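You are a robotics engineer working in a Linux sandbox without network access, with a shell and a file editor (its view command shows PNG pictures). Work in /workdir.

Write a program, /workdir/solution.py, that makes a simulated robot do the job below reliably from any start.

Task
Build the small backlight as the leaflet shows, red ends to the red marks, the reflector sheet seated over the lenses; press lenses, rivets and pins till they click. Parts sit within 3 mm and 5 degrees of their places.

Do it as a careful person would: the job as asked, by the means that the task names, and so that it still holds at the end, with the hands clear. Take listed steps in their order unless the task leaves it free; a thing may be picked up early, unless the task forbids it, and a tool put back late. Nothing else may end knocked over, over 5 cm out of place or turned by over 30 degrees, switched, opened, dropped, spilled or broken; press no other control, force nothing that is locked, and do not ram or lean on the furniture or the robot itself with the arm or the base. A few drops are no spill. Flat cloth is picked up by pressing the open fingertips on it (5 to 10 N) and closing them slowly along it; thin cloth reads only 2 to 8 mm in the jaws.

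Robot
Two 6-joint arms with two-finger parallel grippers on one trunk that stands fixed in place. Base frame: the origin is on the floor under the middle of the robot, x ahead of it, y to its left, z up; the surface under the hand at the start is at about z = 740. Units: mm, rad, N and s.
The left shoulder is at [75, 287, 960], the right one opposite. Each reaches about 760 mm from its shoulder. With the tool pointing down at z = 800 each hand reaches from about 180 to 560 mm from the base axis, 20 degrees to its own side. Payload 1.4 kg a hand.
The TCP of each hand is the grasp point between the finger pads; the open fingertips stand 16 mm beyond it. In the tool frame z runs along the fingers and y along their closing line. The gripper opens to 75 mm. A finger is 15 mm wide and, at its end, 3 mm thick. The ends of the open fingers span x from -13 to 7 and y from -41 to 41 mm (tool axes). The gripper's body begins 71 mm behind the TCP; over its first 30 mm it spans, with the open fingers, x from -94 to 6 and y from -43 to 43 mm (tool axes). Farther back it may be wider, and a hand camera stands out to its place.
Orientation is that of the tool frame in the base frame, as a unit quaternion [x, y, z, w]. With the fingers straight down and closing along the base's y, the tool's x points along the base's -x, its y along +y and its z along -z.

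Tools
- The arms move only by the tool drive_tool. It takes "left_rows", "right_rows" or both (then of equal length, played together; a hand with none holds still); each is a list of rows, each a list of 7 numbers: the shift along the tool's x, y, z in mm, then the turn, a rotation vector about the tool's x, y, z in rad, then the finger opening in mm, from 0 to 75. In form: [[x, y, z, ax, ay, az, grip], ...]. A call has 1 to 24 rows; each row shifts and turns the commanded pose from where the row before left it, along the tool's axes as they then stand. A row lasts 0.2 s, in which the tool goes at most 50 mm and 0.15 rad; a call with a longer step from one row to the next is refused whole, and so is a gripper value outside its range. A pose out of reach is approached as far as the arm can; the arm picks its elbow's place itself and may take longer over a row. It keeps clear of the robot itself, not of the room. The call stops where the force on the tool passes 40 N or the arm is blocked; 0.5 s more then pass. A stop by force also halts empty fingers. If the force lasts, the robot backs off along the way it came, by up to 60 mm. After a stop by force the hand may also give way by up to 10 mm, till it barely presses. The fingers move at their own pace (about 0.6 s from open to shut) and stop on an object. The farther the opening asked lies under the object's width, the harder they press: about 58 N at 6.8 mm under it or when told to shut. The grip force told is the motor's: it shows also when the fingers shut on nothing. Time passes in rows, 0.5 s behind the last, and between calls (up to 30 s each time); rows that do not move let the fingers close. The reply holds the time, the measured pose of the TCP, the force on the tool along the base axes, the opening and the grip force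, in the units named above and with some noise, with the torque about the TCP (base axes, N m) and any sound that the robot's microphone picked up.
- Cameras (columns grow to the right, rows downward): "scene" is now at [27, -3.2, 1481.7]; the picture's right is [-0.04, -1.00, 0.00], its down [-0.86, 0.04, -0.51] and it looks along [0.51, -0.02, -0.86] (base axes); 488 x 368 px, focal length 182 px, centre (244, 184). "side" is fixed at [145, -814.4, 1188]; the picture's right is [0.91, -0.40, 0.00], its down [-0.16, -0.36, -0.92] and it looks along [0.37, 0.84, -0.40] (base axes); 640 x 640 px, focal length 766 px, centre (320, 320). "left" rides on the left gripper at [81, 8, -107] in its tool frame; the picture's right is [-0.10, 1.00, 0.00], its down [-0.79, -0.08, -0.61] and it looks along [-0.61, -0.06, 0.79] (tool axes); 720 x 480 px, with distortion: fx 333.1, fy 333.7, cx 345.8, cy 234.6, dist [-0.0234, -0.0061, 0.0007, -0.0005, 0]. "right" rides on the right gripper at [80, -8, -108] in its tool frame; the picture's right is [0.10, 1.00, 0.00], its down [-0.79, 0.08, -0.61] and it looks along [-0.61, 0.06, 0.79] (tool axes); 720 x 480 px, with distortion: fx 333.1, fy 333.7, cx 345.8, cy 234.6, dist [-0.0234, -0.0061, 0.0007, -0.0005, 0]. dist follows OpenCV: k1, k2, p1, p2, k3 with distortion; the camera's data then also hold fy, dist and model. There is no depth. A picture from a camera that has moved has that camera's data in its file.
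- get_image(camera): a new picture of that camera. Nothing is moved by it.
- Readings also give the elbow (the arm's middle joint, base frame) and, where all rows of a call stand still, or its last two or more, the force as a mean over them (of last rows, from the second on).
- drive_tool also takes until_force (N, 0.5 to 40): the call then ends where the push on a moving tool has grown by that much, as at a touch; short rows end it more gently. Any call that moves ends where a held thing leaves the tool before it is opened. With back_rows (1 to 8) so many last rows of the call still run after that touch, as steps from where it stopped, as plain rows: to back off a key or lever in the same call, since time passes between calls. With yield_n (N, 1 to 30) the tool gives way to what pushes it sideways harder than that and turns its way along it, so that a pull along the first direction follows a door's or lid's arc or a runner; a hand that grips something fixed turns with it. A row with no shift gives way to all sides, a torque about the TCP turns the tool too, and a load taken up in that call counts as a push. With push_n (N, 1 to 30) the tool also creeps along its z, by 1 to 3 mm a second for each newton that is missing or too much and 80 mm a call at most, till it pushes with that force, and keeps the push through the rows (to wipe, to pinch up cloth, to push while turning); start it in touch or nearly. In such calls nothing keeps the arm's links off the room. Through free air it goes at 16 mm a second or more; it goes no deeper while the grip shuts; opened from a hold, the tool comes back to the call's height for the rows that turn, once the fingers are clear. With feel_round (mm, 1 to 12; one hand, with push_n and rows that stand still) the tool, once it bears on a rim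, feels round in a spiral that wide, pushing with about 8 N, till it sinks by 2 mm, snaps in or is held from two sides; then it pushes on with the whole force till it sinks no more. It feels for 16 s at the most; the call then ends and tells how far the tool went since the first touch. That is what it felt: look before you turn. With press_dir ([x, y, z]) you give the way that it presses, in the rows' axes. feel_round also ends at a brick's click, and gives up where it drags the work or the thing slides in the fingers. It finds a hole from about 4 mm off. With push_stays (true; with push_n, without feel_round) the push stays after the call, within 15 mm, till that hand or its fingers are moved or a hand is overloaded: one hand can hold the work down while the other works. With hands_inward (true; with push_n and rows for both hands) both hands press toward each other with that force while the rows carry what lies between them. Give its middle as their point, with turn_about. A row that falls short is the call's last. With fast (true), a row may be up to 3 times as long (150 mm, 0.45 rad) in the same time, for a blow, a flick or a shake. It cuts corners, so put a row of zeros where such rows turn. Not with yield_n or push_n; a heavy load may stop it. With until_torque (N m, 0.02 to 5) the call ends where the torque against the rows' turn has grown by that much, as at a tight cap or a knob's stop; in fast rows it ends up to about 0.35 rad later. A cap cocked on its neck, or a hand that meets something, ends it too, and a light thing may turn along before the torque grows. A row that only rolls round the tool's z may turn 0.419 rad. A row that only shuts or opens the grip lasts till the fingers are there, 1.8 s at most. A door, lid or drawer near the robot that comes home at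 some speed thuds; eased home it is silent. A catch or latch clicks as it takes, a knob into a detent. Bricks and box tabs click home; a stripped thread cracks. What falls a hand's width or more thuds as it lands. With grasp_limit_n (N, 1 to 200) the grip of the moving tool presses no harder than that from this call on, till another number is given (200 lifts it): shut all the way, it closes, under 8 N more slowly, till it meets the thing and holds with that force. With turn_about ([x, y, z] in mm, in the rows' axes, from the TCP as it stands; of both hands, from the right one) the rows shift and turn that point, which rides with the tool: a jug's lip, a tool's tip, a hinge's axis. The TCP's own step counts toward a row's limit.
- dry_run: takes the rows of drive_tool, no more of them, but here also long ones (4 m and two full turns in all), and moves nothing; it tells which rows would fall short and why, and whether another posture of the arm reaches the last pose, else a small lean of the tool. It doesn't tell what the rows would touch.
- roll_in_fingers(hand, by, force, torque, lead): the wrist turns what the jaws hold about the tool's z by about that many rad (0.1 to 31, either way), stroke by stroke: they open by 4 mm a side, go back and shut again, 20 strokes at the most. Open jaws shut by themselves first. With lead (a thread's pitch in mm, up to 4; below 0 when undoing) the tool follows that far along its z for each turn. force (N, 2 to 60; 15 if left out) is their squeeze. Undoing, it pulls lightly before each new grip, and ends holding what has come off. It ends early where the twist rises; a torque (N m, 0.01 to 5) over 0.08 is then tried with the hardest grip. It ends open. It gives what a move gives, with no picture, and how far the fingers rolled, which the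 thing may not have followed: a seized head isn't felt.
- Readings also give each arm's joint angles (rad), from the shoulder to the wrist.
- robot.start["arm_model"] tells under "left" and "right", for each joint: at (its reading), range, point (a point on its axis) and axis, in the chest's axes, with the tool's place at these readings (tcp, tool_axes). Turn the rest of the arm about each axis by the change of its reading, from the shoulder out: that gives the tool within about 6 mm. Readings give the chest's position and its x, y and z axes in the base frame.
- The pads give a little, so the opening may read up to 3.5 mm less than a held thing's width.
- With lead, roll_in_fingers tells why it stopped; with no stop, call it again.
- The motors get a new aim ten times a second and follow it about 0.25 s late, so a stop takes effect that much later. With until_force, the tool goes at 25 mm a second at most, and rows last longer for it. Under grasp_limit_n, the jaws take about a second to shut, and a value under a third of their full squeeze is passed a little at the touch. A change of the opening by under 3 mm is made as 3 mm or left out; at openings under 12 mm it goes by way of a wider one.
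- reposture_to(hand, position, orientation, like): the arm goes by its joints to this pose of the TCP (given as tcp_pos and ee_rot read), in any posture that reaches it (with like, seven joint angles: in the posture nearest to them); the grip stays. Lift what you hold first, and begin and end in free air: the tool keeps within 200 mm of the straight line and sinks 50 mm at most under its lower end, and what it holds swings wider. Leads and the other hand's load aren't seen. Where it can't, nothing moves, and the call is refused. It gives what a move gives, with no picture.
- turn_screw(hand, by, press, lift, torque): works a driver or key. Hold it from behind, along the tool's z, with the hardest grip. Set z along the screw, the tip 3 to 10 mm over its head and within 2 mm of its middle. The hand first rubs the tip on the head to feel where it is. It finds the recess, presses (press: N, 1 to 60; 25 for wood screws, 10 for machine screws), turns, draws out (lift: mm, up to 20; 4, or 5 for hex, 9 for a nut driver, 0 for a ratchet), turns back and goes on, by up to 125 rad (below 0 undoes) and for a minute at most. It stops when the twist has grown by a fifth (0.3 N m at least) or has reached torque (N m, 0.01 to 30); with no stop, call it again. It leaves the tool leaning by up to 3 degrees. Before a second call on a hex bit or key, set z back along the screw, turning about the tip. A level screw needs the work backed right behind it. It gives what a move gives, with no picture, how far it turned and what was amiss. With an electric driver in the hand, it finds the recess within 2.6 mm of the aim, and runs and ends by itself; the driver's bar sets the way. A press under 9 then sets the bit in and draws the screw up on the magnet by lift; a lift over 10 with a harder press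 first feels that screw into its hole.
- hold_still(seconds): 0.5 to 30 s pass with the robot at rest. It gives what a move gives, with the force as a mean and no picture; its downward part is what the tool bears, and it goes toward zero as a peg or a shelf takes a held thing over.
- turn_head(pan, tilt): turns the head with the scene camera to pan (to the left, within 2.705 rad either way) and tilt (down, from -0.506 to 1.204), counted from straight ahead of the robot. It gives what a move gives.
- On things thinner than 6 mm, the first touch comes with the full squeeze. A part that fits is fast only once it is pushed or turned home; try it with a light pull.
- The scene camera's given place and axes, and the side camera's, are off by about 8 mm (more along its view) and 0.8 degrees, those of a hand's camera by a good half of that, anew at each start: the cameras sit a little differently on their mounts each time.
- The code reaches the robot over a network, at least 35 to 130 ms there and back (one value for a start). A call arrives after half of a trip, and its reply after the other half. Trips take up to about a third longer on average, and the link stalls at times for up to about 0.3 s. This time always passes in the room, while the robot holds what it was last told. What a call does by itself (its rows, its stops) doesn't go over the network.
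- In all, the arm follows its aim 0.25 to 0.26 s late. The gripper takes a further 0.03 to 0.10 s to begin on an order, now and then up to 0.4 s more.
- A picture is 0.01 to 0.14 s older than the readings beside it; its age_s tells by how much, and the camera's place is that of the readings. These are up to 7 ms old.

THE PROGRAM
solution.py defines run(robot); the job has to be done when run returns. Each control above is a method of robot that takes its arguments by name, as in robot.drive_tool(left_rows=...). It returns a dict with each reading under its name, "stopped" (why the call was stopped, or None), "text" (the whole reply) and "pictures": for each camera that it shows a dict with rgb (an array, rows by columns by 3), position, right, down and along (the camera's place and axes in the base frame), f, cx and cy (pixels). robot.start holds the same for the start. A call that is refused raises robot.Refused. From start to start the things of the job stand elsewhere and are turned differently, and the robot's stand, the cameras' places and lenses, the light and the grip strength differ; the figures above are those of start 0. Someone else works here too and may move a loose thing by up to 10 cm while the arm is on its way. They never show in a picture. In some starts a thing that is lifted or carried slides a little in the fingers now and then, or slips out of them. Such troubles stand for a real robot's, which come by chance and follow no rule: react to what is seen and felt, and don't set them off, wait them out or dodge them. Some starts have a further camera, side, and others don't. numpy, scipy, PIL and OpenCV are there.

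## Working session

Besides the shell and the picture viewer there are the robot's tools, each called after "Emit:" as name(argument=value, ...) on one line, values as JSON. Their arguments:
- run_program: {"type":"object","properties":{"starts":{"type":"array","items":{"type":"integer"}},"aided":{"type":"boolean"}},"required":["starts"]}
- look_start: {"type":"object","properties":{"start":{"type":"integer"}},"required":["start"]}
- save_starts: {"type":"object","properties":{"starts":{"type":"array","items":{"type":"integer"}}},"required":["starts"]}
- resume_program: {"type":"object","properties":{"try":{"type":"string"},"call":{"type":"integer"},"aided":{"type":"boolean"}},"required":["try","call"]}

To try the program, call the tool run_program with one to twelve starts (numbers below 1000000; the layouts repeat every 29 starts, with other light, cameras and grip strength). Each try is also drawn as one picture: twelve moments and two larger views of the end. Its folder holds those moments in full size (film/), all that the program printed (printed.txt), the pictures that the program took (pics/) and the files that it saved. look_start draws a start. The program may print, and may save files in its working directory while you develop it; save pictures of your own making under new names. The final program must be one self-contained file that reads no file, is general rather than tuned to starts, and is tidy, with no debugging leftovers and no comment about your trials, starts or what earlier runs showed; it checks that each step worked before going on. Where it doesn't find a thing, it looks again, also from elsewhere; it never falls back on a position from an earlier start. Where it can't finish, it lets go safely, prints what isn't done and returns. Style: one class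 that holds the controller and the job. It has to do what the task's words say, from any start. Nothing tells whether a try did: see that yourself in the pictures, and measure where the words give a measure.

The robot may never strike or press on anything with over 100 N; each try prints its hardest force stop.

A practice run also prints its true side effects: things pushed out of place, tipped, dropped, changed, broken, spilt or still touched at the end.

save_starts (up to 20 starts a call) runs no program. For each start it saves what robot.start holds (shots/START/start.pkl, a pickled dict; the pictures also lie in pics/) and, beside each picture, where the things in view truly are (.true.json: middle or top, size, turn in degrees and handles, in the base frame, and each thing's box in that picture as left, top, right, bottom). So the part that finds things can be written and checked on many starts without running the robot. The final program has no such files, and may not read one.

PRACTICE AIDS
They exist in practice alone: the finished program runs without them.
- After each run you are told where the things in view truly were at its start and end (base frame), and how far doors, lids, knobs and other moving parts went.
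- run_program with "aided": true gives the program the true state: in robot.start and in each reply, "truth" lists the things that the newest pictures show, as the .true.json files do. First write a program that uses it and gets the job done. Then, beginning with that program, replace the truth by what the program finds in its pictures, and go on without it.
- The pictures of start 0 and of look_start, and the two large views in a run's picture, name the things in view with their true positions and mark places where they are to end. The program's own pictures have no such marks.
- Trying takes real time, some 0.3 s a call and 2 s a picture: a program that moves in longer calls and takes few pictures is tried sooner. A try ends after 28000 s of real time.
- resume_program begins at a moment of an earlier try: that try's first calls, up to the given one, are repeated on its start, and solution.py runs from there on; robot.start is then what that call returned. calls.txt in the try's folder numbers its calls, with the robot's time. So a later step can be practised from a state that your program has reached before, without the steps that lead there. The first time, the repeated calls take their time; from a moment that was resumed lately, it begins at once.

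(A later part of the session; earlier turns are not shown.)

```bash
cd /workdir && cat src/45_plan* src/40_motion*
```

```text
    # -------------------------------------------------------------- planning

    def body(self, kind):
        """Points on the surface of a thing, in its own axes."""
        if kind in PROFILES:
            angles = np.arange(8) * 45 * DEG
            return np.array([(r * np.cos(a), r * np.sin(a), z) for r, z in PROFILES[kind] for a in angles])
        grid = np.array(list(itertools.product(np.linspace(-1, 1, 13), np.linspace(-1, 1, 7)))) * HALF_SIZE[kind]
        top = self.relief(kind, *grid.T)
        return np.vstack([np.c_[grid, top], np.c_[grid, top - top.min()]])

    @staticmethod
    def relief(kind, x, y):
        """The height of a large thing's top, in its own axes."""
        wall = np.maximum(np.abs(x) - 141, np.abs(y) - 66) * 0.82
        if kind == "board":
            bars = (np.abs(np.abs(x) - 85) < 7) & (y > 11)
            posts = np.any([np.hypot(x - a, y - b) < 8 for a, b, _ in LENS_POSTS], 0)
            holes = np.any([np.hypot(x - a, y - b) < 4 for a, b in MARKS[kind][:, :2]], 0)
            return BOARD_TOP + 10 * bars + 9 * posts - holes
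        return {"pan": np.clip(PAN_FLOOR + wall, PAN_FLOOR + 3 * (np.abs(np.abs(y) - 32) > 20), PAN_RIM),
                "sheet": np.clip(wall, 0, 27), "strip": np.full(x.shape, 3.0)}[kind]

    def height_map(self, without=()):
        heights = self.fixtures.copy()
        for thing in self.things:
            if thing.hand or any(thing is other for other in without):
                continue
            pose = self.pose_of(thing)
            reach = int((30 if thing.kind in PROFILES else 220) / MAP_CELL)
            middle = np.clip((pose[:2, 3] - MAP_CORNER) // MAP_CELL, reach, np.array(MAP_SHAPE) - reach).astype(int)
            window = tuple(slice(m - reach, m + reach) for m in middle)
            cells = MAP_CELLS[window]
            if thing.kind in PROFILES:
                slant = length(pose[:2, 2])
                axis = apply(pose, PROFILES[thing.kind][:, 1:] * UP)
                top = np.max([(length(cells - point[:2]) < radius + 2.5 + 3 * slant) * (point[2] + radius * slant)
                              for point, radius in zip(axis, PROFILES[thing.kind][:, 0])], 0)
            else:
                local = (cells - pose[:2, 3]) @ pose[:2, :2]
                top = (np.all(np.abs(local) < np.add(HALF_SIZE[thing.kind], 2), -1)
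                       * (pose[2, 3] + self.relief(thing.kind, local[..., 0], local[..., 1])))
            heights[window] = np.maximum(heights[window], top)
        return heights

    @staticmethod
    def on_map(grid, points):
        cells = np.clip((points[..., :2] - MAP_CORNER) / MAP_CELL, 0, np.array(MAP_SHAPE) - 1).astype(int)
        return grid[cells[..., 0], cells[..., 1]]

    def hand_balls(self, hand, opening):
        finger = FINGER_BALLS + [0, opening / 2, 0, 0]
        camera = np.c_[apply(self.arms[hand].mount, CAMERA_BALLS[:, :3]), CAMERA_BALLS[:, 3]]
        return np.vstack([finger, finger * [1, -1, 1, 1], HAND_BALLS, camera])

    def clearance(self, heights, poses, balls):
        points = apply(poses, balls[:, :3])
        return (points[..., 2] - balls[:, 3] - self.on_map(heights, points)).min(-1)

    @staticmethod
    def side_grasp(lean, low, ahead=None):
        """The tool round a part that stands on its origin, the fingers' lowest corner at height `low`."""
        corner = np.array([5.0 if lean >= 0 else -6.1, 0, 16])
        if ahead is None:
            ahead = -corner[0] * max(1 - abs(lean) / (45 if lean >= 0 else 30), -0.3)
        return shift(ahead, 0, low) @ pointing_down(0, lean * DEG) @ shift(*-corner)

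    @staticmethod
    def centred_grasp(height, lean, roll=0):
        """The tool with the pads' ends well round the point at this height on a part's axis."""
        return shift(z=height) @ turn(x=roll * DEG) @ pointing_down(0, lean * DEG) @ shift(-0.5, 0, -12.3)

    def grasps(self, part):
        """Ways to hold a part: the tool in the part's axes, a price, and whether the part can be fitted so.

        After a failure the prices are varied, so that the next attempt goes another way.
        """
        low = HANDLING[part.kind].low
        if part.kind == "strip":
            ways = [(shift(x, y) @ turn(z=heading) @ self.side_grasp(lean, low + abs(y) / 3),
                     (lean / 40) ** 2 + abs(x) / 50 + 3 * abs(y), True) for x in (-60, -15, 15, 60) for y in (0, -4, 4)
                    for heading in (0, np.pi) for lean in range(-25, 51, 5)]
        elif part.kind == "sheet":
            walls = [shift(x, -99, 27) @ turn(z=np.pi / 2) for x in (-80, -40, 0, 40, 80)] + [shift(-174, 0, 27)]
            ways = [(wall @ pointing_down(0, 50.6 * DEG) @ turn(z=side * np.pi / 2) @ shift(z=SHEET_BITE)
                     @ turn(y=swing * DEG) @ shift(z=-16), (swing / 30) ** 2 + length(wall[:2, 3]) / 40, True)
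                    for wall in walls for side in (-1, 1) for swing in range(-30, 46, 15)]
        else:
            ways = [(self.side_grasp(lean, low), ((lean - 8) / 30) ** 2 + 0.04 * max(lean - 40, 0) ** 2, True)
                    for lean in range(-28, 57, 4)]
        if part.kind in STEMMED and self.is_upright(part):
            height, corner = (SPIKE, -3.3) if part.kind == "pin" else (MIDDLE[part.kind], -4.2)
            ways += [(shift(z=height) @ turn(x=sign * roll * DEG) @ self.side_grasp(lean, corner, 3.2),
                      9 + (roll / 12) ** 2, False)
                     for lean in range(46, 65, 2) for roll in (15, 22, 28, 33, 38, 43) for sign in (-1, 1)]
        elif part.kind in STEMMED:
            ways += [(self.side_grasp(lean, 10, ahead=-2.5 * np.sign(lean) * (lean < 0)), 3, True)
                     for lean in (-42, -40, -38, -36, 54, 56, 58, 60)]
            ways += [(self.centred_grasp(MIDDLE[part.kind], side + lean), 2, False)
                     for side in (90, 180, 270) for lean in (-49, 49, *range(-52, 53, 13))]
            askew = ((13.5, 14, 5), (13.5, 27, 7), (13.5, 45, 16), (9, 90, 14))[:4 if part.kind == "rivet" else 2]
            ways += [(self.centred_grasp(height, side + lean, sign * roll), price, False)
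                     for height, roll, price in askew
                     for side in (90, 270) for lean in (40, 44, 48, 52) for sign in (-1, 1)]
        if self.is_inverted(part):
            underside = shift(z=PROFILES[part.kind][-1, 1]) @ turn(y=np.pi)
            ways += [(underside @ self.side_grasp(lean, 2, -1.5 * np.sign(lean)), 2, False)
                     for lean in range(-33, 55, 3)]
        if part.hand:
            ways.append((inverse(self.local_pose(part)), 0, not part.badly_held))
        poses, prices, final = map(np.array, zip(*ways))
        chance = np.random.default_rng(self.failures + part.index[0])
        variety = chance.uniform(0, min(2 * self.failures, 9), len(prices))
        return Record(poses=poses, prices=prices + variety, final=final)

    def is_upright(self, part):
        return self.pose_of(part)[2, 2] > 0.9

    def is_inverted(self, part):
        return self.pose_of(part)[2, 2] < -0.9

    @staticmethod
    def symmetries(kind):
        count = {"strip": 1, "sheet": 2}.get(kind, 36)
        return np.array([turn(z=2 * np.pi * k / count) for k in range(count)])

    def efforts(self, hand, tools, opening, heights, slack=0):
        """How awkward each of these tool poses is; infinite if out of reach or in collision.

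        A hand that is rolled to the side comes in along its fingers, and needs room behind it.
        """
        joints = self.joints_for(hand, tools)
        able = ~np.isnan(joints[..., 0] + self.joints_for(hand, shift(z=40) @ tools)[..., 0])
        joints, slack = joints[able], np.broadcast_to(slack, able.shape)[able]
        balls = self.hand_balls(hand, opening)
        tools, bulk = tools[able], balls[balls[:, 3] >= 2]
        room, rolled = self.clearance(heights, tools, bulk), np.abs(tools[:, 2, 1]) > 0.1
        for back in (10, 20):
            room[rolled] = np.minimum(room[rolled], self.clearance(heights, tools[rolled] @ shift(z=-back), bulk))
        sight = np.linspace([*self.arms[hand].mount[:3, 3], 2], [*FINGERTIPS, 9], 25)[:-6]
        tight = self.joint_room(hand, joints) - [0, 0, 0.06, 0, 0, 0] * (joints < 0)
        effort = (np.sum(np.exp(-tight / [0.1, 0.1, 0.2, 0.1, 0.1, 0.1]), 1) * 6 + 4 * np.exp(-np.abs(room) / 4)
                  + 0.3 * joints[:, 5] ** 2 + 5 * (self.clearance(heights, tools, sight) < 0))
        graze = 3 * slack + 4 * np.abs(tools[:, 2, 1])
        clear = ((self.clearance(heights, tools, balls) > -graze) & (room > -slack)
                 & (tight.min(1) > 0.03 * (1 - slack)))
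        efforts = np.full(able.shape, np.inf)
        efforts[able] = np.where(clear, effort, np.inf)
        return efforts

    @staticmethod
    def stop_at(pose, parent=None, price=0.0, above=3.0, drop=0.0, seat=None, tipped=0):
        """A pose on a part's way, and how far above it the part is lined up and let go.

        A part that is let go while `tipped` settles into the pose of the stop listed that many places earlier.
        """
        return Record(pose=pose, parent=parent, price=price, above=above, drop=drop, seat=seat, tipped=tipped)

    def stop_at_seat(self, kind, seat):
        parent, pose = self.pan, shift(*seat)
        if kind == "lens":
            parent = next(strip for strip in self.all_of("strip") if strip.seat and strip.seat[1] == seat[1])
            pose = shift(*np.subtract(seat, parent.seat))
        return self.stop_at(pose, parent, 0, HANDLING[kind].above, HANDLING[kind].drop, seat)

    def rate(self, stop, part, grasps, heights, slack):
        """Adds to a stop, for each hand and grasp, the best turn of the part about its axis and the cost."""
        turns, way = self.symmetries(part.kind), HANDLING[part.kind]
        stop.place = self.pose_of(stop.parent) @ stop.pose
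        lift = stop.drop if part.hand or part.kind != "strip" else 0
        tools = shift(z=lift) @ stop.place @ turns[:, None] @ grasps.poses
        efforts = np.array([self.efforts(hand, tools, way.loose if stop.seat else way.around, heights, slack)
                            for hand in HANDS])
        if part.kind == "sheet":
            efforts[np.isnan([self.joints_for(hand, tools @ shift(z=-40))[..., 0] for hand in HANDS])] = np.inf
        stop.turns, stop.costs = turns[efforts.argmin(1)], efforts.min(1) + (grasps.prices + stop.price) / 2
        if stop.seat:
            stop.costs[:, ~grasps.final] = np.inf
        return stop

    def plan(self, part, seat, relays=True, slack=0):
        """The next carry that brings a part to a seat, if need be by way of resting places."""
        heights, grasps = self.height_map(without=[part]), self.grasps(part)
        slack = np.r_[[slack] * (len(grasps.poses) - 1), 1 if part.hand else slack]
        stops = [self.stop_at(self.pose_of(part)), self.stop_at_seat(part.kind, seat)]
        here, *stops = (self.rate(stop, part, grasps, heights, slack) for stop in stops)
        if part.hand:
            here.costs[:], here.turns[:] = np.inf, np.eye(4)
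            here.costs[HANDS.index(part.hand), -1] = 0
        if relays and (here.costs + stops[0].costs).min() > RELAY_COST + 3:
            stops += [self.rate(stop, part, grasps, heights, slack) for stop in self.resting_places(part, heights)]
        costs = np.array([stop.costs + length((stop.place - stops[0].place)[:2, 3]) / 400 for stop in stops])
        onward = np.where(np.arange(len(stops)) == 0, 0, DEAD_END if part.hand else np.inf)[:, None, None]
        for _ in range(4):
            relayed = (costs + (costs + onward).min(0)).min((1, 2), keepdims=True) + RELAY_COST
            onward = np.minimum(onward, relayed[[k - stop.tipped for k, stop in enumerate(stops)]])
        total = here.costs + costs + onward
        stop, hand, grasp = np.unravel_index(total.argmin(), total.shape)
        return Record(part=part, cost=total.min(), hand=HANDS[hand], stop=stops[stop], final=grasps.final[grasp],
                      grasp=here.turns[hand, grasp] @ grasps.poses[grasp],
                      end=stops[stop].pose @ stops[stop].turns[hand, grasp] @ inverse(here.turns[hand, grasp]))

    def next_carry(self, part, seat):
        """Plans with full clearances, and where that leaves no way, with tighter ones."""
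        for slack, most in ((0, DEAD_END), (0.5, DEAD_END), (1, np.inf)):
            carry = self.plan(part, seat, slack=slack)
            if carry.cost < most:
                return carry
        raise Setback(f"no hand can bring a {part.kind} to its place")

    def footprint(self, thing, margin=0):
        pose = self.pose_of(thing)
        return np.all(np.abs((MAP_CELLS - pose[:2, 3]) @ pose[:2, :2]) < np.add(HALF_SIZE[thing.kind], margin), -1)

    @staticmethod
    def spread_out(usable, apart):
        """Usable points of the map within easy reach, at least so far apart."""
        points, chosen = MAP_CELLS[usable & (MAP_REACH > 220) & (MAP_REACH < 600)], []
        while len(points):
            chosen.append(points[length(points - [330, 0]).argmin()])
            points = points[length(points - chosen[-1]) > apart]
        return chosen

    def resting_places(self, part, heights):
        """The stops at which a part can be put down for a while."""
        if part.kind in MARKS:
            poses = []
            for heading in np.arange(0, 180, 30) * DEG:
                offsets = np.moveaxis(np.mgrid[-110:111, -110:111], 0, -1) * MAP_CELL @ turn(z=heading)[:2, :2]
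                shape = np.all(np.abs(offsets) < np.add(HALF_SIZE[part.kind], 12), -1).astype(np.float32)
                blocked = cv2.filter2D((~self.table | (heights > TABLE)).astype(np.float32), -1, shape)
                poses += [shift(*point, TABLE) @ turn(z=heading + flip)
                          for point in self.spread_out(blocked < 0.5, 80)[:5]
                          for flip in (0, np.pi)[:3 - len(self.symmetries(part.kind))]]
            return [self.stop_at(pose, above=6, drop=2.5) for pose in poses]
        (board,), (sheet,) = self.all_of("board"), self.all_of("sheet")
        ground = ndimage.minimum_filter(self.table, 31) & ~self.footprint(self.pan, 45) & ~self.footprint(sheet)
        level = ndimage.maximum_filter(heights, 27) - ndimage.minimum_filter(heights, 11) < 0.5
        near_edge = ~ndimage.minimum_filter(self.table, 61)
        prices = (3 if self.is_upright(part) and not part.badly_held else 8) + 3 * near_edge
        stops = [self.stop_at(shift(*point, self.on_map(heights, point)), price=self.on_map(prices, point))
                 for point in self.spread_out(ground & level, 70)[:25]]
        if part.kind == "lens":
            snug = [self.stop_at(shift(x, 0, PAN_RAILS), self.pan) for x in LED_STEPS]
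        else:
            snug = [self.stop_at(shift(*hole), board, above=12, drop=1.5) for hole in WIDE_HOLES]
        stops += [stop for stop in snug if self.is_vacant(apply(self.pose_of(stop.parent), stop.pose[:3, 3]), part)]
        if self.is_upright(part) and (part.kind == "lens" or not part.hand):
            return stops
        roomy = ground & (ndimage.maximum_filter(heights, 41) < TABLE + 0.5)
        stops += [self.stop_at(shift(*point, TABLE) @ self.lying(part.kind, heading, 90 + 8 * tipped),
                               price=3 + 3 * tipped ** 2, tipped=tipped)
                  for point in self.spread_out(roomy, 130)[:5] for heading in range(0, 360, 45)
                  for tipped in range(3 if self.is_inverted(part) else 1)]
        return stops + [self.stop_at(shift(z=16) @ stop.pose, price=80) for stop in stops[-12:] if part.hand]

    # ---------------------------------------------------------------- motion

    def drive(self, hand, poses, still=2, pace=48, **options):
        """Sends the commanded pose along `poses`, by at most `pace` mm a row."""
        arm = self.arms[hand]
        path = [arm.command]
        for pose in poses:
            start, step = path[-1], inverse(path[-1]) @ pose
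            settling = np.nan_to_num(np.ptp(self.elbow_error(hand, self.backward(hand, np.array([start, pose])))))
            count = int(max(length(step[:3, 3]) / pace, length(turn_of(step)) / 0.147, settling / ELBOW_SETTLING)) + 1
            path += [start @ part_of(step, k / count) for k in range(1, count + 1)]
        path += [path[-1]] * still
        for first in range(0, len(path) - 1, 24):
            part = path[first:first + 25]
            steps = [inverse(a) @ b for a, b in zip(part, part[1:])]
            rows = [[float(v) for v in (*step[:3, 3], *turn_of(step), arm.grip)] for step in steps]
            self.read(self.robot.drive_tool(**{hand + "_rows": rows}, **options))
            arm.command = part[-1]
            sounds = str(self.reading.get("heard"))
            if "snap" in sounds or "pop" in sounds:
                self.clicked = sounds.rfind("snap") > sounds.rfind("pop")
            if self.reading["stopped"] or "out of reach" in self.reading["text"]:
                arm.command, arm.lag = self.forward(hand, arm.joints), np.eye(4)
            if self.has_lost() and not arm.held and len(poses) < 2:
                return self.drive(hand, poses, still, pace)
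            if self.has_lost() or (self.reading["stopped"] and poses):
                raise Setback(self.reading["stopped"])

    def has_lost(self):
        return "left the tool" in str(self.reading["stopped"])

    def note_landing(self, hand):
        """The arm lands a little off its command. Most of that recurs in the next move, a little of it for good."""
        arm = self.arms[hand]
        miss = inverse(arm.command) @ self.forward(hand, arm.joints)
        arm.command, arm.lag = arm.command @ part_of(miss, 0.05), part_of(miss, 0.65)

    def set_grip(self, hand, opening, force=None):
        self.arms[hand].grip = float(opening)
        self.drive(hand, [], still=1, **({"grasp_limit_n": force} if force else {}))

    def sweep(self, hand, start, end):
        """Postures from one to another, a row apart; a large load is carried at half the speed."""
        held = self.arms[hand].held
        probe = [self.forward(hand, q) for q in np.linspace(start, end, 7)]
        rows = max(max(length(b[:3, 3] - a[:3, 3]) / 45, length(turn_of(inverse(a) @ b)) / 0.14)
                   for a, b in zip(probe, probe[1:]))
        return list(np.linspace(start, end, int(rows * (12 if held and held.kind in MARKS else 6)) + 2)[1:])

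    def evade(self, hand, joints, heights):
        """This posture, or the nearest higher or more folded one in which hand and load clear these heights."""
        arm = self.arms[hand]
        balls, pose = self.hand_balls(hand, arm.grip), self.tool_pose(hand, joints)
        if arm.held:
            load = apply(self.local_pose(arm.held), self.body(arm.held.kind))
            balls = np.vstack([balls, np.pad(load, ((0, 0), (0, 1)))])
        if self.clearance(heights, pose, balls) > 0:
            return joints
        about = shift(*pose[:3, 3]) @ turn(z=joints[0])
        changes = [shift(-back, 0, up) @ turn(y=-lean * DEG) for up, back, lean in EVASIONS]
        poses = about @ changes @ inverse(about) @ pose
        postures = self.joints_for(hand, poses)
        costs = EVASIONS @ [1, 1.5, 4] - 50 * np.minimum(self.clearance(heights, poses, balls), 0) + 0 * postures[:, 0]
        return joints if np.isnan(costs).all() else postures[np.nanargmin(costs)]

    def travel(self, hand, joints):
        """Goes to a posture, over the low things and round the tall ones."""
        heights = self.height_map() + 8
        start, end = self.arms[hand].joints, self.evade(hand, joints, ndimage.maximum_filter(heights, 9))
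        heights = np.maximum(ndimage.maximum_filter(heights, 31), TABLE + CRUISE)
        way = [self.evade(hand, q, heights) for q in [start] + self.sweep(hand, start, end)[:-1]]
        self.drive(hand, [self.forward(hand, q) for q in way + [end] if q is not start])
        self.note_landing(hand)

    def posture_for(self, hand, pose):
        """The joint readings for a pose; at the very end of its reach the arm may stay 2 mm short."""
        inward = (SHOULDER[hand] - pose[:3, 3])[:2]
        for short in range(3):
            joints = self.joints_for(hand, shift(*short * inward / length(inward)) @ pose)
            if not np.isnan(joints).any():
                return joints
        raise Setback(f"out of the {hand} arm's reach")

    def move(self, hand, pose, still=2, push=0):
        """Commands the tool straight to a pose nearby, and the joints so far beyond it as to press down with `push`."""
        joints = self.posture_for(hand, pose)
        levers = slopes(lambda q: apply(self.tool_pose(hand, q), FINGERTIPS), joints)[1][2]
        command = self.forward(hand, joints - push * levers / JOINT_STIFFNESS) @ inverse(self.arms[hand].lag)
        self.drive(hand, [command], still, 14)

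    def go(self, hand, pose, tolerance=(0.5, 0.5, 0.5), tries=1):
        """Moves through free air, and again as long as the fingertips land off their place and meet nothing."""
        for attempt in range(tries):
            miss = apply(self.tool_pose(hand), FINGERTIPS) - apply(pose, FINGERTIPS)
            if length(miss / tolerance) < 0.85 + 0.15 * attempt:
                break
            self.move(hand, pose)
            if length(self.arms[hand].force) > 24:
                break
            self.note_landing(hand)

    def lifted(self, hand, tool, most, least=0):
        """A tool pose raised as far as the arm allows; open fingers keep to their plane, to clear the part."""
        closing = tool[:3, 1] * (self.arms[hand].grip > 20)
        way = (UP - closing * closing[2]) / max(1 - closing[2] ** 2, 0.5)
        poses = np.array([shift(*height * way) for height in np.linspace(most, least, 8)]) @ tool
        return poses[np.argmin(np.isnan(self.joints_for(hand, poses)[:, 0]))]

    def rise(self, hand, by):
        """Lifts a hand straight up or, at the end of the arm's range, from the shoulder."""
        pose = self.lifted(hand, self.tool_pose(hand), by, by / 3)
        if np.isnan(self.joints_for(hand, pose)).any():
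            joints = self.arms[hand].joints + by / 450 * np.array([0, -1, 0, 1, 0, 0])
            self.drive(hand, [self.forward(hand, np.clip(joints, JOINT_LOW + 0.02, JOINT_HIGH - 0.02))], pace=14)
        else:
            self.go(hand, pose)

    def hover(self, hand, tool, above):
        """Travels to above a tool pose, high enough for the camera to look down on the spot."""
        camera = (tool @ self.arms[hand].mount)[2, 3] - apply(tool, FINGERTIPS)[2]
        height = max(above, min(95 - camera, 65 * length(tool[:2, 1]) ** 2))
        self.make_room_for(hand)
        self.travel(hand, self.posture_for(hand, self.lifted(hand, tool, height, above)))

    def take_posture(self, hand, outward, reach, height, lean):
        """Goes to a pose that is given from the shoulder, with angles in degrees."""
        heading = outward * DEG * np.sign(SHOULDER[hand][1])
        place = SHOULDER[hand][:2] + reach * np.array([np.cos(heading), np.sin(heading)])
        joints = self.backward(hand, shift(*place, height) @ pointing_down(heading, lean * DEG))
        if np.abs(joints - self.arms[hand].joints).max() > 0.1:
            self.travel(hand, joints)

    def make_room_for(self, hand):
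        for other in HANDS:
            if other != hand:
                self.take_posture(other, *PARKED)

    def aim_at(self, point, distance, hands=HANDS, twist=0, lean=0):
        """Brings a hand's camera to where it sees a point past fingers and rims; tells which hand."""
        walls = ndimage.maximum_filter(self.height_map(without=self.all_of(*PROFILES)), 7)
        heights, offers = np.maximum(ndimage.maximum_filter(walls, 9) + 15, TABLE + CRUISE), []
        foot = np.r_[point[:2], self.on_map(walls, point) + 6]
        ways = np.array(list(itertools.product(range(-105, 106, 15), range(-20, 51, 5), (16, 26), (0, 40, 80))))
        for hand in hands:
            arm = self.arms[hand]
            heading = np.arctan2(*(point - SHOULDER[hand])[1::-1])
            tools = np.array([shift(*point) @ pointing_down(heading + a * DEG, b * DEG)
                              @ shift(*-apply(arm.mount @ turn(x=above * DEG), (distance + farther) * UP))
                              for a, b, above, farther in ways])
            sights = (tools @ arm.mount)[:, None, :3, 3] - foot
            rays = foot + sights / length(sights)[..., None] * np.arange(2, 90, 3)[:, None]
            hidden = np.maximum(self.on_map(walls, rays) - rays[..., 2], 0).max(1)
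            costs = (self.efforts(hand, tools, arm.grip, heights) + 2 * hidden
                     + length((ways - [twist, lean, 16, 0]) / [25, 12, 10, 30]) ** 2)
            offers.append((costs.min(), hand, tools[costs.argmin()]))
        cost, hand, tool = min(offers)
        if np.isinf(cost):
            if distance > 400:
                raise Setback("no hand can look there")
            return self.aim_at(point, distance + 100, hands, twist, lean)
        self.make_room_for(hand)
        self.travel(hand, self.joints_for(hand, tool))
        return hand
```

```bash
cd /workdir && cat src/55_look* src/70_run* && sed -n 1,140p src/00_head*
```

```text
    # --------------------------------------------------------------- looking

    def track(self, view, thing, least=3):
        return self.track_outline(view, thing) if thing.kind in PROFILES else self.track_marks(view, thing, least)

    def is_landmark(self, view, thing):
        if thing.hand or (thing.seat and thing.kind in PROFILES) or not thing.examined:
            return False
        if thing.kind in MARKS:
            return True
        pixels = self.project(view, apply(self.pose_of(thing), self.body(thing.kind)))
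        return self.sample(view.free, pixels).min() > 0.9 and np.ptp(pixels[:, 0]) > 15

    def look(self, hand, wanted=None, least=3):
        """Takes a picture and learns from the known things in it; notes on each whether it was seen."""
        view = self.photo(hand)
        for thing in self.things:
            thing.seen = thing is not wanted and self.is_landmark(view, thing) and self.track(view, thing)
        if wanted:
            wanted.seen = self.track(view, wanted, least)
            wanted.seen |= any(sheet.seen and sheet.parent is wanted for sheet in self.all_of("sheet"))
        if wanted and not wanted.seen:
            state, covariance = self.state, self.covariance.copy()
            self.loosen(wanted, 3 * ON_THE_LEVEL)
            wanted.seen = self.track(view, wanted, max(least, 4))
            wanted.seen &= wanted.kind in MARKS or length((self.state - state)[wanted.index[:2]]) < 8
            if not wanted.seen:
                self.state, self.covariance = state, covariance
                self.place_camera(view)
        return view

    def calibrate_camera(self, hand):
        view = optics_of(self.robot.start["pictures"][hand])
        view.hand, view.opening = hand, self.arms[hand].width
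        for outward in (-30, 0, -15, None):
            if self.calibrate_mount(view):
                return
            if outward is None:
                raise Setback(f"the {hand} camera does not see its fingers")
            self.make_room_for(hand)
            self.take_posture(hand, outward, 330, 900, -10)
            view = self.photo(hand)

    def inspect(self, thing, hands=HANDS):
        """Makes sure of a thing by a look from above; tells whether that worked."""
        least = 4 if thing.seat else {"pan": 6, "board": 7, "sheet": 12}.get(thing.kind, 5)
        middle = MARKS[thing.kind][:, :3].mean(0) if thing.kind in MARKS else MIDDLE[thing.kind] * UP
        for distance, twist, lean in VIEWPOINTS:
            hand = self.aim_at(apply(self.pose_of(thing), middle), distance, hands, twist, lean)
            view = self.look(hand, thing, least - (thing.examined or twist < 0))
            if thing.seen and thing.kind == "strip" and self.shows_reversed(view, thing):
                thing.rest = thing.rest @ turn(z=np.pi)
            if thing.seen:
                break
        thing.examined = thing.seen
        return thing.seen

    def find_large(self, thing, view):
        """Finds a large thing anew, beginning with this overview; a strip is also looked for where it was lost."""
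        last = self.pose_of(thing)
        nearby = [shift(*last[:2, 3], TABLE) @ turn(z=np.arctan2(last[1, 0], last[0, 0]))] * (thing.kind == "strip")
        for pan in (0.5, -0.2, None):
            others = [self.pose_of(other) for other in self.all_of(thing.kind) if other is not thing]
            covered = thing is self.pan and any(sheet.seat for sheet in self.all_of("sheet"))
            for pose in self.locate(view, "sheet" if covered else thing.kind) + nearby:
                if all(length((pose - other)[:2, 3]) > 20 for other in others):
                    mirrored = covered and pose[:3, 0] @ self.pose_of(thing)[:3, 0] < 0
                    self.lay_down(thing, pose @ turn(z=np.pi * mirrored))
                    if self.inspect(thing):
                        return pose
            if pan is None:
                raise Setback(f"the {thing.kind} is not to be found")
            self.read(self.robot.turn_head(pan=pan, tilt=1.0))
            view = self.overview()

    def lay_down(self, thing, pose):
        """Notes that a large thing lies about there, on whatever is under it."""
        above = [other for other in self.things if other.kind in PROFILES or any(k is thing for k in self.chain(other))]
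        points = apply(pose, self.body(thing.kind) * [0.8, 0.6, 1])
        ground = self.on_map(self.height_map(without=above) - self.fixtures, points) + TABLE - points[:, 2]
        height = max(ground.max(), 0) * (thing.kind in HANDLING)
        self.put(thing, shift(z=0.7 * height) @ pose, np.array([20, 20, 0, 0, 0, 7]) + 0.6 * height * ANY_WAY)
        thing.examined, thing.seat = False, None

    def learn_arm(self, hand):
        """Looks at the nearest large things in several postures, which shows the filter the arm's errors."""
        things = sorted(self.all_of(*TRAYS),
                        key=lambda thing: length(self.pose_of(thing)[:3, 3] - SHOULDER[hand]))
        for k, distance, twist, lean in ((0, 200, 50, 0), (0, 220, -50, 0), (0, 180, 0, 35), (1, 220, 0, 25)):
            self.aim_at(self.pose_of(things[k])[:3, 3], distance, [hand], twist, lean)
            self.look(hand)

    def lacking(self):
        return [kind for kind in PROFILES if len(self.all_of(kind)) < len(SEATS[kind])]

    def is_vacant(self, point, but=None):
        return all(length((apply(self.pose_of(part), MIDDLE[part.kind] * UP) - point)[:2]) > 12
                   for part in self.all_of(*PROFILES) if part is not but)

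    def sightings(self, views, around, within):
        """What looks like round parts that aren't known yet, in the first of these views and at or near a point.

        Only a part that was dropped lies in the pan or on the sheet, and it takes two views to tell it there.
        """
        view, materials = views[0], self.materials(views[0])
        ground = self.height_map(without=self.all_of(*PROFILES)) - self.fixtures + TABLE
        thorough = self.setbacks and len(views) > 1
        allowed = 1 - self.cover(view, [t for t in self.things if t.kind not in (MARKS if thorough else ["board"])], 1)
        spots = [(pixel, PROFILES) for pixel in self.blobs(view, allowed)]
        if len(views) > 1:
            spots.append((self.project(view, around), PROFILES))
        if thorough and "lens" in self.lacking():
            spots += [(pixel, ["lens"]) for pixel in self.lens_spots(view, around, within)]
        for pixel, kinds in spots:
            point, kinds = self.point_at(view, pixel, TABLE + 12)[0], [kind for kind in self.lacking() if kind in kinds]
            sight = view.camera[:3, 3] - point
            if kinds and length((point - around)[:2]) < within and sight[2] > 0.22 * length(sight):
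                for level in self.levels_under(view, pixel, ground):
                    found = self.best_posture(views, pixel, level, kinds, materials)
                    if found.merit > 0.5 and self.is_vacant(found.middle):
                        yield found

    def examine(self, point):
        """Looks at a spot from two sides and takes note of the round parts there."""
        side = (-1) ** self.failures
        hand = self.aim_at(point, 210, twist=-45 * side, lean=10)
        views = [self.look(hand), self.look(self.aim_at(point, 210, [hand], twist=60 * side, lean=30))]
        within = 115 if self.setbacks else 80
        offers = [*self.sightings(views, point, within), *self.sightings(views[::-1], point, within)]
        for found in sorted(offers, key=lambda found: -found.merit):
            if found.merit < 0.58 or found.kind not in self.lacking() or not self.is_vacant(found.middle):
                continue
            part = self.add_thing(found.kind, found.pose, 3 * ON_THE_LEVEL)
            for view in views:
                self.turn_to(view)
                part.examined |= self.track_outline(view, part)
            if not part.examined:
                self.forget(part)

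    def follow_hints(self, points, kinds, examined):
        """Examines those points that are new, as long as parts of these kinds are lacking."""
        for point in points:
            known = [self.pose_of(part)[:3, 3] for part in self.all_of(*PROFILES) if not part.parent]
            if set(kinds) & set(self.lacking()) and all(length((point - spot)[:2]) > 18 for spot in examined + known):
                self.examine(point)
                examined.append(point)

    def search(self, kinds):
        """Looks over the table till all parts of these kinds are known: from the head, then from ever closer."""
        hints = list(self.specks(self.overview()))
        if self.setbacks:
            hints += [apply(self.pose_of(tray), (x, 0, 6)) for tray in self.all_of(*TRAYS) for x in (-95, 0, 95)]
            hints.append(np.r_[self.last_loss, TABLE + 12])
            hints.sort(key=lambda hint: length(hint[:2] - self.last_loss))
        self.follow_hints(hints, kinds, [])
        trays = self.all_of("pan", "sheet")
        inside = np.any([self.footprint(tray, 12) for tray in trays], 0)
        wanted = ndimage.minimum_filter(self.table & (self.fixtures == TABLE), 25) & (MAP_REACH < 740) & ~inside
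        for distance, twist in ((380, 0), (280, 30 * (-1) ** self.failures)):
            unseen, examined = wanted, []
            while unseen.any() and set(kinds) & set(self.lacking()):
                gain = ndimage.uniform_filter(unseen * 1.0, 120) * unseen / (100 + length(MAP_CELLS - self.last_loss))
                point = np.r_[MAP_CELLS.reshape(-1, 2)[gain.argmax()], TABLE]
                view = self.look(self.aim_at(point, distance, twist=twist, lean=10))
                free, covered = (self.top_view(view, image, TABLE + 8) > 0.5
                                 for image in (view.free, self.cover(view, trays, 1)))
                shown = ndimage.minimum_filter(free, 15) & ~covered
                away = length(MAP_CELLS - point[:2])
                unseen = ndimage.binary_opening(unseen & ~(shown & (away < 0.7 * distance)) & (away > 60), iterations=3)
                hints = sorted(self.sightings([view], point, 350), key=lambda hint: -hint.merit)
                self.follow_hints([hint.middle for hint in hints], kinds, examined)

    def survey(self):
        """Finds all things of the job."""
        for hand in HANDS:
            self.calibrate_camera(hand)
            self.arms[hand].grip = IDLE_OPENING
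        view = self.overview()
        for kind in TRAYS:
            self.add_thing(kind, (self.locate(view, kind) + [np.eye(4)])[0], ANY_WAY)
        self.pan, sheet, board = self.things
        self.map_fixtures(view)
        rough = self.find_large(self.pan, view)
        self.head_error = shift(*(self.pose_of(self.pan) - rough)[:2, 3])
        view.camera = self.head_error @ view.camera
        self.find_large(sheet, view)
        self.learn_arm("left")
        self.find_large(board, view)
        self.map_fixtures(view)
        for kind, places in (("strip", STRIP_RESTS), ("lens", LENS_POSTS)):
            for place in places:
                self.add_thing(kind, shift(*place), 0.3 * ON_THE_LEVEL, board).examined = True
        self.learn_arm("right")
        self.search(list(PROFILES))

    def give_up(self):
        """Puts down what the hands hold and takes them out of the way."""
        for hand, arm in self.arms.items():
            try:
                if arm.held:
                    arm.held.badly_held = True
                    self.deliver(self.next_carry(arm.held, SEATS[arm.held.kind][0]))
                self.take_posture(hand, *PARKED)
            except (Setback, self.robot.Refused) as setback:
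                print(f"The {hand} hand could not finish clearing up:", setback)
                self.set_grip(hand, 30)


def run(robot):
    builder = BacklightBuilder(robot)
    try:
        builder.build()
        print("The backlight is built.")
    except (Setback, robot.Refused) as setback:
        builder.give_up()
        print(f"Stopped because {setback}. Not fitted:",
              ", ".join(f"{len(builder.free_seats(kind))} x {kind}" for kind in HANDLING if builder.free_seats(kind)))
"""Builds the small backlight: strips, lenses, reflector sheet, rivets, pins.

The arms' readings are off by millimetres and degrees, so everything is guided
by the hand cameras. Each camera is calibrated on the outline of its own
fingers. One Kalman filter then learns the errors of both arms together with
the places of all things, from the round marks that the things carry.
Poses are 4 x 4 matrices; units are mm, rad and N.
"""
import itertools
from types import SimpleNamespace as Record

import cv2
import numpy as np
from numpy.linalg import inv as inverse
from scipy import ndimage
from scipy.linalg import block_diag

DEG = np.pi / 180
HANDS = ("left", "right")
UP = np.array([0.0, 0.0, 1.0])

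# The arms. Joint angles count from the posture with the upper arm upright, the
# forearm level and the tool down; the left arm is the mirror of the right one.
SHOULDER = {"left": np.array([60.0, 300, 960]), "right": np.array([60.0, -300, 960])}
JOINT_SIGN = {"left": np.array([-1.0, 1, 1, 1, -1, -1]), "right": np.ones(6)}
JOINT_ZERO = np.array([0, 0, 1, 1, 1, 0]) * np.pi / 2
JOINT_AXES = np.array([[0.0, 0, 1], [0, 1, 0], [0, 1, 0], [0, 1, 0], [-1, 0, 0], [0, 0, -1]])
LINKS = np.array([[20, 0, 0], [0, 0, 264], [245, 0, 60], [0, 0, -74], [0, 0, 0], [-44, 0, -166.3]])
STRAIGHT = np.arctan2(LINKS[2, 0], LINKS[2, 2])
JOINT_LOW = np.array([-2.5, -1.53, 0.45, -1.53, 0.04, -2.059]) - JOINT_ZERO
JOINT_HIGH = np.array([2.5, 2.05, 3.05, 1.535, 3.1, 2.059]) - JOINT_ZERO
JOINT_STIFFNESS = np.array([350e3, 350e3, 350e3, 40e3, 40e3, 40e3])

# An arm's errors, their usual size and their spread: turn and shift of its foot, joint
# offsets, sag of four joints, turn and shift of the tool, the play of the joints, and
# the shoulder's sag under the forearm.
ARM_USUAL = np.r_[0, -1.2, 0, 0, 0, 0, 0, 0.65, 0.3, 0, 0, 0, 0.3, 0, 0.5, 0.4, np.zeros(12), 0.3] * DEG
ARM_SPREAD = np.r_[[0.5 * DEG] * 3, 14, 14, 10, np.array([1, 1, 1, 4, 3, 3]) * DEG,
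                   np.array([0.25, 0.25, 0.3, 0.6]) * DEG, [0.4 * DEG] * 3, [0.6] * 3,
                   np.array([0.1, 0.04, 0.04, 0.08, 0.08, 0.12, 0.5]) * DEG]
PLAY = slice(22, 28)

# The elbow's error is kept below this, and it settles by no more than this in a row.
MOST_ELBOW_ERROR = 0.35
ELBOW_SETTLING = 0.016

# The ways in which a thing's pose may be off: three shifts and three turns.
ON_THE_LEVEL = np.array([1.0, 1, 0, 0, 0, 1])
IN_THE_JAWS = np.array([1.0, 0.3, 1, 0.2, 0.2, 0.2])
ASKEW = np.array([1.4, 0.7, 1.4, 3.4, 0.6, 3.4])
SWUNG = np.array([0, 0, 0, 0, 1.2, 0])
IN_THE_PINCH = np.array([1.0, 1, 1, 10, 5, 5])
ANY_SHIFT = np.array([1.0, 1, 1, 0, 0, 0])
ANY_WAY = np.ones(6)

# Corners of a finger's outline in tool axes (y from its inner face), and the
# stretches between them that show against the background.
FINGER = np.array([[4.9, 0.15, 16], [5.6, 2.63, 16.37], [5.4, 7.6, -10.9],
                   [5.9, 14.35, -28], [-6.1, 0.03, 15.7], [-31.5, 0.45, -14]])
FINGERTIPS = np.array([0.0, 0, 16])
FINGER_EDGES = ((0, 1, 0.35, 0.65, 3), (1, 2, 0.12, 0.8, 12), (2, 3, 0.3, 1, 8),
                (4, 0, 0.25, 0.8, 5), (5, 4, 0.3, 0.9, 10))
FINGER_HULLS = (np.vstack([FINGER[[0, 1, 2, 4, 5]], [[5.4, 0, -11], [-6, 2.5, 15.7]]]),
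                np.vstack([FINGER[[2, 3, 5]], [[5.4, 0, -11], [6, 0, -60], [6, 30, -60],
                                               [-75, 0, -55], [-75, 30, -60]]]))

# Balls that stand for the hand when it must keep clear of things: x, y, z, radius.
FINGER_BALLS = np.vstack([np.linspace(a, b, n) for a, b, n in (
    ((5, 0, 16, 0), (-6, 0, 16, 0), 3), ((5, 2.6, 16, 0), (5.4, 7.6, -11, 2), 5),
    ((5.6, 11, -20, 2), (6, 30, -60, 3), 4), ((5.2, 0, 6, 1), (6, 0, -60, 3), 6),
    ((-6, 2.6, 16, 0), (-40, 12, -21, 2), 6), ((-14, 0, 6, 1), (-40, 0, -21, 2), 3),
    ((-55, 0, -29, 2), (-95, 0, -40, 2), 4), ((-55, 16, -29, 2), (-95, 20, -40, 2), 4),
    ((-95, 0, -50, 3), (-95, 0, -70, 3), 3), ((-95, 13, -50, 3), (-95, 16, -70, 3), 3),
    ((-95, 26, -50, 3), (-95, 32, -70, 3), 3))])
HAND_BALLS = np.array([(x, y, -80, 10) for x in (0, -45, -90) for y in (-43, -15, 15, 43)]
                      + [(x, 0, -120, 8) for x in (20, 40, 60)]
                      + [(-44 + 35 * x, 35 * y, z, 10) for x, y in ((1, 0), (-1, 0), (0, 1), (0, -1))
                         for z in (-130, -180, -240)])
CAMERA_BALLS = np.array([(x, y, z, 2) for x in (-11, 0, 11) for y in (-11, 11) for z in (-2, -13, -24)])

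# Heights: the table's in the base frame, the others above the table.
TABLE = 740.0
BOARD_TOP = 12.0
BOARD_BARS = 22.0
PAN_FLOOR = 8.0
PAN_RAILS = 11.0
PAN_RIM = 39.0
CRUISE = 50.0

# Postures: degrees outward from the shoulder, reach, height, degrees of lean.
PARKED = (65, 240, 990, 0)

# Ways for a hand to evade things: how far up, how far back, degrees of lean.
EVASIONS = np.array(list(itertools.product((0, 8, 16, 25, 35, 50, 70, 100, 140, 180), range(0, 241, 20), (0, 15))))

# Ways to look at a thing: distance, degrees of twist and degrees of lean.
VIEWPOINTS = ((250, 0, 15), (220, 40, 5), (300, -30, 15))

# Places in the pan, whose x runs away from the red end.
STRIP_ROWS = (-34.0, 34.0)
LED_STEPS = (-103.0, -35.0, 35.0, 103.0)
RIVET_HOLES = tuple((x, y) for x in (-70.0, 70.0) for y in (-59.0, 59.0))
PIN_HOLES = tuple((x, 0.0) for x in (-125.0, -69.0, 69.0, 125.0))

SEATS = {
    "strip": [(0.0, y, PAN_FLOOR) for y in STRIP_ROWS],
    "lens": [(x, y, PAN_RAILS) for x in LED_STEPS for y in STRIP_ROWS],
    "sheet": [(0.0, 0.0, PAN_RAILS)],
    "rivet": [(x, y, PAN_RAILS - 7.5) for x, y in RIVET_HOLES],
    "pin": [(x, y, PAN_RAILS - 7.5) for x, y in PIN_HOLES],
}

# Rivets and pins: the length of their stem, and the height at which a pin is taken by its spike.
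STEMMED = ("rivet", "pin")
STEM = 9.0
SPIKE = 28.5

# Places on the wooden board that holds the strips and the lenses.
STRIP_RESTS = ((0.0, 82.0, BOARD_BARS), (0.0, 32.0, BOARD_BARS))
LENS_POSTS = tuple((x, y, 21.0) for x in (-145.0, -103.0, -61.0, -19.0) for y in (-25.0, -75.0))
WIDE_HOLES = tuple((x, -75.0, BOARD_TOP - STEM) for x in (25.0, 65.0, 105.0, 145.0))
NARROW_HOLES = tuple((x, -25.0, z) for x, _, z in WIDE_HOLES)

# Round marks of the large things: x, y, z (from the underside), radius, look.
DARK, BRIGHT, YELLOW = range(3)
MARKS = {
    "pan": np.array([(x, y, PAN_RAILS, 2.75, DARK) for x, y in PIN_HOLES]
                    + [(x, y, PAN_RAILS, 2.0, DARK) for x, y in RIVET_HOLES]
                    + [(x, y, 39.4, 1.9, BRIGHT) for x in range(-160, 161, 80) for y in (-106, 106)]),
    "board": np.array([(x, y, 12, r, DARK) for x in (25, 65, 105, 145)
                       for y, r in ((-25, 2.55), (-75, 3.55))]),
    "sheet": np.array([(x, y, 0.6, 10.5, DARK) for x in LED_STEPS for y in STRIP_ROWS]
                      + [(x, y, 0.6, 4.5, DARK) for x in (-126, 0, 126) for y in STRIP_ROWS]
                      + [(x, y, 0.6, 4.5, DARK) for x, y in PIN_HOLES]
                      + [(x, y, 0.6, 3.7, DARK) for x, y in RIVET_HOLES]
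                      + [(x, y, 0.6, 1.5, DARK) for x in (-35, 35) for y in (-16, -8, 8, 16)]),
    "strip": np.array([(x, 0, 2.9, 2.5, DARK) for x in (-126, 0)]
                      + [(x, 0, 3.0, 2.2, YELLOW) for x in (-16, 16)]
                      + [(x, 0, 5.3, 1.8, YELLOW) for x in LED_STEPS]),
}
```

```bash
cd /workdir && cat src/20_filter* && cat tmp/a64.py && ls runs/054_start1003 && grep -n -i "stop" runs/054_start1003/calls.txt | head -20
```

```text
    # ---------------------------------------------------------------- filter

    def add_states(self, spread):
        index = np.arange(len(spread)) + len(self.state)
        self.state = np.pad(self.state, (0, len(spread)))
        self.covariance = np.pad(self.covariance, (0, len(spread)))
        self.covariance[index, index] = np.square(spread)
        return index

    def anchor(self, hand):
        """Starts an arm's errors off: they nearly cancel at the table in front of its shoulder."""
        index, place = self.arms[hand].index, SHOULDER[hand] + [240, 0, -180]
        joints = self.backward(hand, shift(*place) @ pointing_down(0))
        tcp, jacobian = slopes(lambda errors: self.tool_pose(hand, joints, errors)[:3, 3], ARM_USUAL)
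        cross = ARM_SPREAD[:, None] ** 2 * jacobian.T
        gain = cross @ inverse(jacobian @ cross + 2.5 ** 2 * np.eye(3))
        self.state[index] = ARM_USUAL + gain @ (place - tcp)
        self.covariance[np.ix_(index, index)] -= gain @ cross.T

    def add_thing(self, kind, pose, spread, parent=None):
        thing = Record(kind=kind, index=self.add_states(ANY_WAY).tolist(), seat=None,
                       examined=False, badly_held=False, seen=False)
        self.put(thing, pose, spread, parent)
        self.things.append(thing)
        return thing

    def forget(self, thing):
        self.things = [other for other in self.things if other is not thing]

    def put(self, thing, pose, spread, parent=None, hand=None):
        """Notes that a thing has about this pose, in the axes of what it rests on or of the hand that holds it.

        Its states are how far it is shifted and turned from there.
        """
        thing.parent, thing.hand, thing.rest = parent, hand, pose
        self.state[thing.index] = 0
        self.covariance[thing.index, :] = self.covariance[:, thing.index] = 0
        self.loosen(thing, spread)

    def loosen(self, thing, spread):
        """Makes a thing's pose less sure; turns count by how far they take its ends."""
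        lever = 150 if thing.kind in MARKS else 20
        self.covariance[thing.index, thing.index] += np.r_[spread[:3], np.minimum(spread[3:] / lever, 0.25)] ** 2

    def local_pose(self, thing, state=None):
        offsets = (self.state if state is None else state)[thing.index]
        pivot = FINGERTIPS if thing.hand else thing.rest[:3, 3]
        return shift(*pivot + offsets[:3]) @ turn(*offsets[3:]) @ shift(*-pivot) @ thing.rest

    def pose_of(self, thing, state=None):
        if thing is None:
            return np.eye(4)
        under = self.tool_pose(thing.hand) if thing.hand else self.pose_of(thing.parent, state)
        return under @ self.local_pose(thing, state)

    def chain(self, thing):
        """A thing and all that it rests on."""
        return [] if thing is None else [thing, *self.chain(thing.parent)]

    def all_of(self, *kinds):
        return [thing for thing in self.things if thing.kind in kinds]

    def turn_to(self, view):
        """Readies the filter for a picture: the joints come to rest elsewhere in their play after each move."""
        arm = self.arms[view.hand]
        moved = np.abs(view.joints - arm.seen_at).max()
        keep = 0.95 if moved < 4e-4 else 0.6 * np.exp(-moved / 0.1)
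        index = arm.index[PLAY]
        self.state[index] *= keep
        self.covariance[index, :] *= keep
        self.covariance[:, index] *= keep
        self.covariance[index, index] += (1 - keep ** 2) * ARM_SPREAD[PLAY] ** 2
        self.covariance[arm.index, arm.index] += (0.004 * ARM_SPREAD) ** 2
        arm.seen_at = view.joints
        self.place_camera(view)

    def expectation(self, view, thing, points, at=None):
        """Pixels at which points of a thing should show, their Jacobian, and the states that it is over."""
        arm = self.arms[view.hand]
        index = np.concatenate([link.index for link in self.chain(thing) + [arm] * (not thing.hand)])
        state = (self.state if at is None else at).copy()

        def pixels(values):
            state[index] = values
            if thing.hand:
                in_tool = self.local_pose(thing, state)
            else:
                in_tool = inverse(self.tool_pose(view.hand, view.joints, state[arm.index])) @ self.pose_of(thing, state)
            return self.project(view, apply(in_tool, points), arm.mount).ravel()

        return *slopes(pixels, state[index]), index

    def forecast(self, view, thing, points):
        """Pixels at which points of a thing should show, and their covariance."""
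        expected, jacobian, index = self.expectation(view, thing, points)
        return expected, jacobian @ self.covariance[np.ix_(index, index)] @ jacobian.T

    def absorb(self, view, thing, points, pixels, noise, normals=None):
        """Iterated Kalman update with points of a thing that were seen at these pixels.

        Points of an outline count only along its normals, and its size tells nothing.
        """
        axes = np.tile(np.eye(2), (len(points), 1, 1)) if normals is None else normals[:, None]
        shared = 0 if normals is None else 3.0 ** 2
        state, weights, measure = self.state, np.ones(len(points)), block_diag(*axes)
        for _ in range(3):
            expected, jacobian, index = self.expectation(view, thing, points, state)
            jacobian = measure @ jacobian
            gap = measure @ (np.ravel(pixels) - expected) + jacobian @ (state - self.state)[index]
            cross = self.covariance[:, index] @ jacobian.T
            scatter = np.diag(np.repeat(noise ** 2 / weights, axes.shape[1])) + shared
            gain = cross @ inverse(jacobian @ cross[index] + scatter)
            state = self.state + gain @ gap
            left = length((gap - jacobian @ (state - self.state)[index]).reshape(len(points), -1))
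            weights = 1 / (1 + (left / (2 * noise)) ** 2)
        self.state = state
        self.covariance = self.covariance - gain @ cross.T
        self.covariance = (self.covariance + self.covariance.T) / 2
        self.place_camera(view)
        return left

    def place_camera(self, view):
        view.camera = self.tool_pose(view.hand, view.joints) @ self.arms[view.hand].mount

    @staticmethod
    def associate(expected, covariance, candidates):
        """Picks for as many marks as possible a candidate pixel, so that all agree with each other."""
        best, best_score = {}, 0.0
        for first, options in enumerate(candidates):
            for pixel in options:
                mean, spread, chosen, score = expected.copy(), covariance.copy(), {}, 0.0
                offers = [(first, pixel)]
                while offers:
                    costs = []
                    for mark, offer in offers:
                        rows = slice(2 * mark, 2 * mark + 2)
                        gap = offer - mean[rows]
                        costs.append(gap @ np.linalg.solve(spread[rows, rows], gap))
                    if min(costs) > 14:
                        break
                    mark, offer = offers[int(np.argmin(costs))]
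                    rows = slice(2 * mark, 2 * mark + 2)
                    gain = spread[:, rows] @ inverse(spread[rows, rows])
                    mean = mean + gain @ (offer - mean[rows])
                    spread = spread - gain @ spread[rows, :]
                    if not chosen:
                        offers = [(m, o) for m, some in enumerate(candidates) for o in some]
                        costs = [min(costs)] * len(offers)
                    chosen[mark] = offer
                    score += 1 - min(costs) / 20
                    offers = [o for o, cost in zip(offers, costs) if o[0] != mark and cost < 40]
                if score > best_score:
                    best, best_score = chosen, score
            if len(best) >= max(4, 0.8 * sum(len(some) > 0 for some in candidates)) and first > 3:
                break
        return best

from rp import *
R=Rep('052_start361'); b=R.b
for h in HANDS: b.calibrate_camera(h)
m={h:b.arms[h].mount for h in HANDS}
v=R.photo(567,True); print([np.abs(m[h]-b.arms[h].mount).max() for h in HANDS])
b.arms['right'].least_width=-1; b.check_load(v); print(brief(b,b.next_carry(b.arms['right'].held,SEATS['pin'][0])))
vs=[R.photo(578,True),R.photo(580,True)]; b.setbacks=1
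print([(f.kind,f.middle,f.merit) for f in b.sightings(vs,np.array([771.,-108,752]),115)])
class Done(Exception): pass
def approach(hand,t,tool,above): print(hand,tool()[:3,3],np.degrees(np.arccos(-tool()[2,2]))); raise Done
i=min(k for k in R.pics if k>=584); v=R.photo(i,True); b.approach=approach
for f in (lambda:b.pull_closer(b.things[-1]),lambda:b.pat_down(b.all_of('sheet')[0],4)):
    try: f(); print('none')
    except Done: pass
print(b.shows_sheet(v,b.all_of('sheet')[0]), b.evade('right',b.arms['right'].joints,b.height_map()+200), len(b.resting_places(b.all_of('strip')[0],b.height_map())))
R=Rep('050_start328'); b=R.b; v=R.photo(R.pics[-1],True); b.approach=approach
try: b.pat_down(b.all_of('sheet')[0],4); print('none')
except Done: pass
calls.txt
film
film.png
pics
printed.txt
solution.py
```

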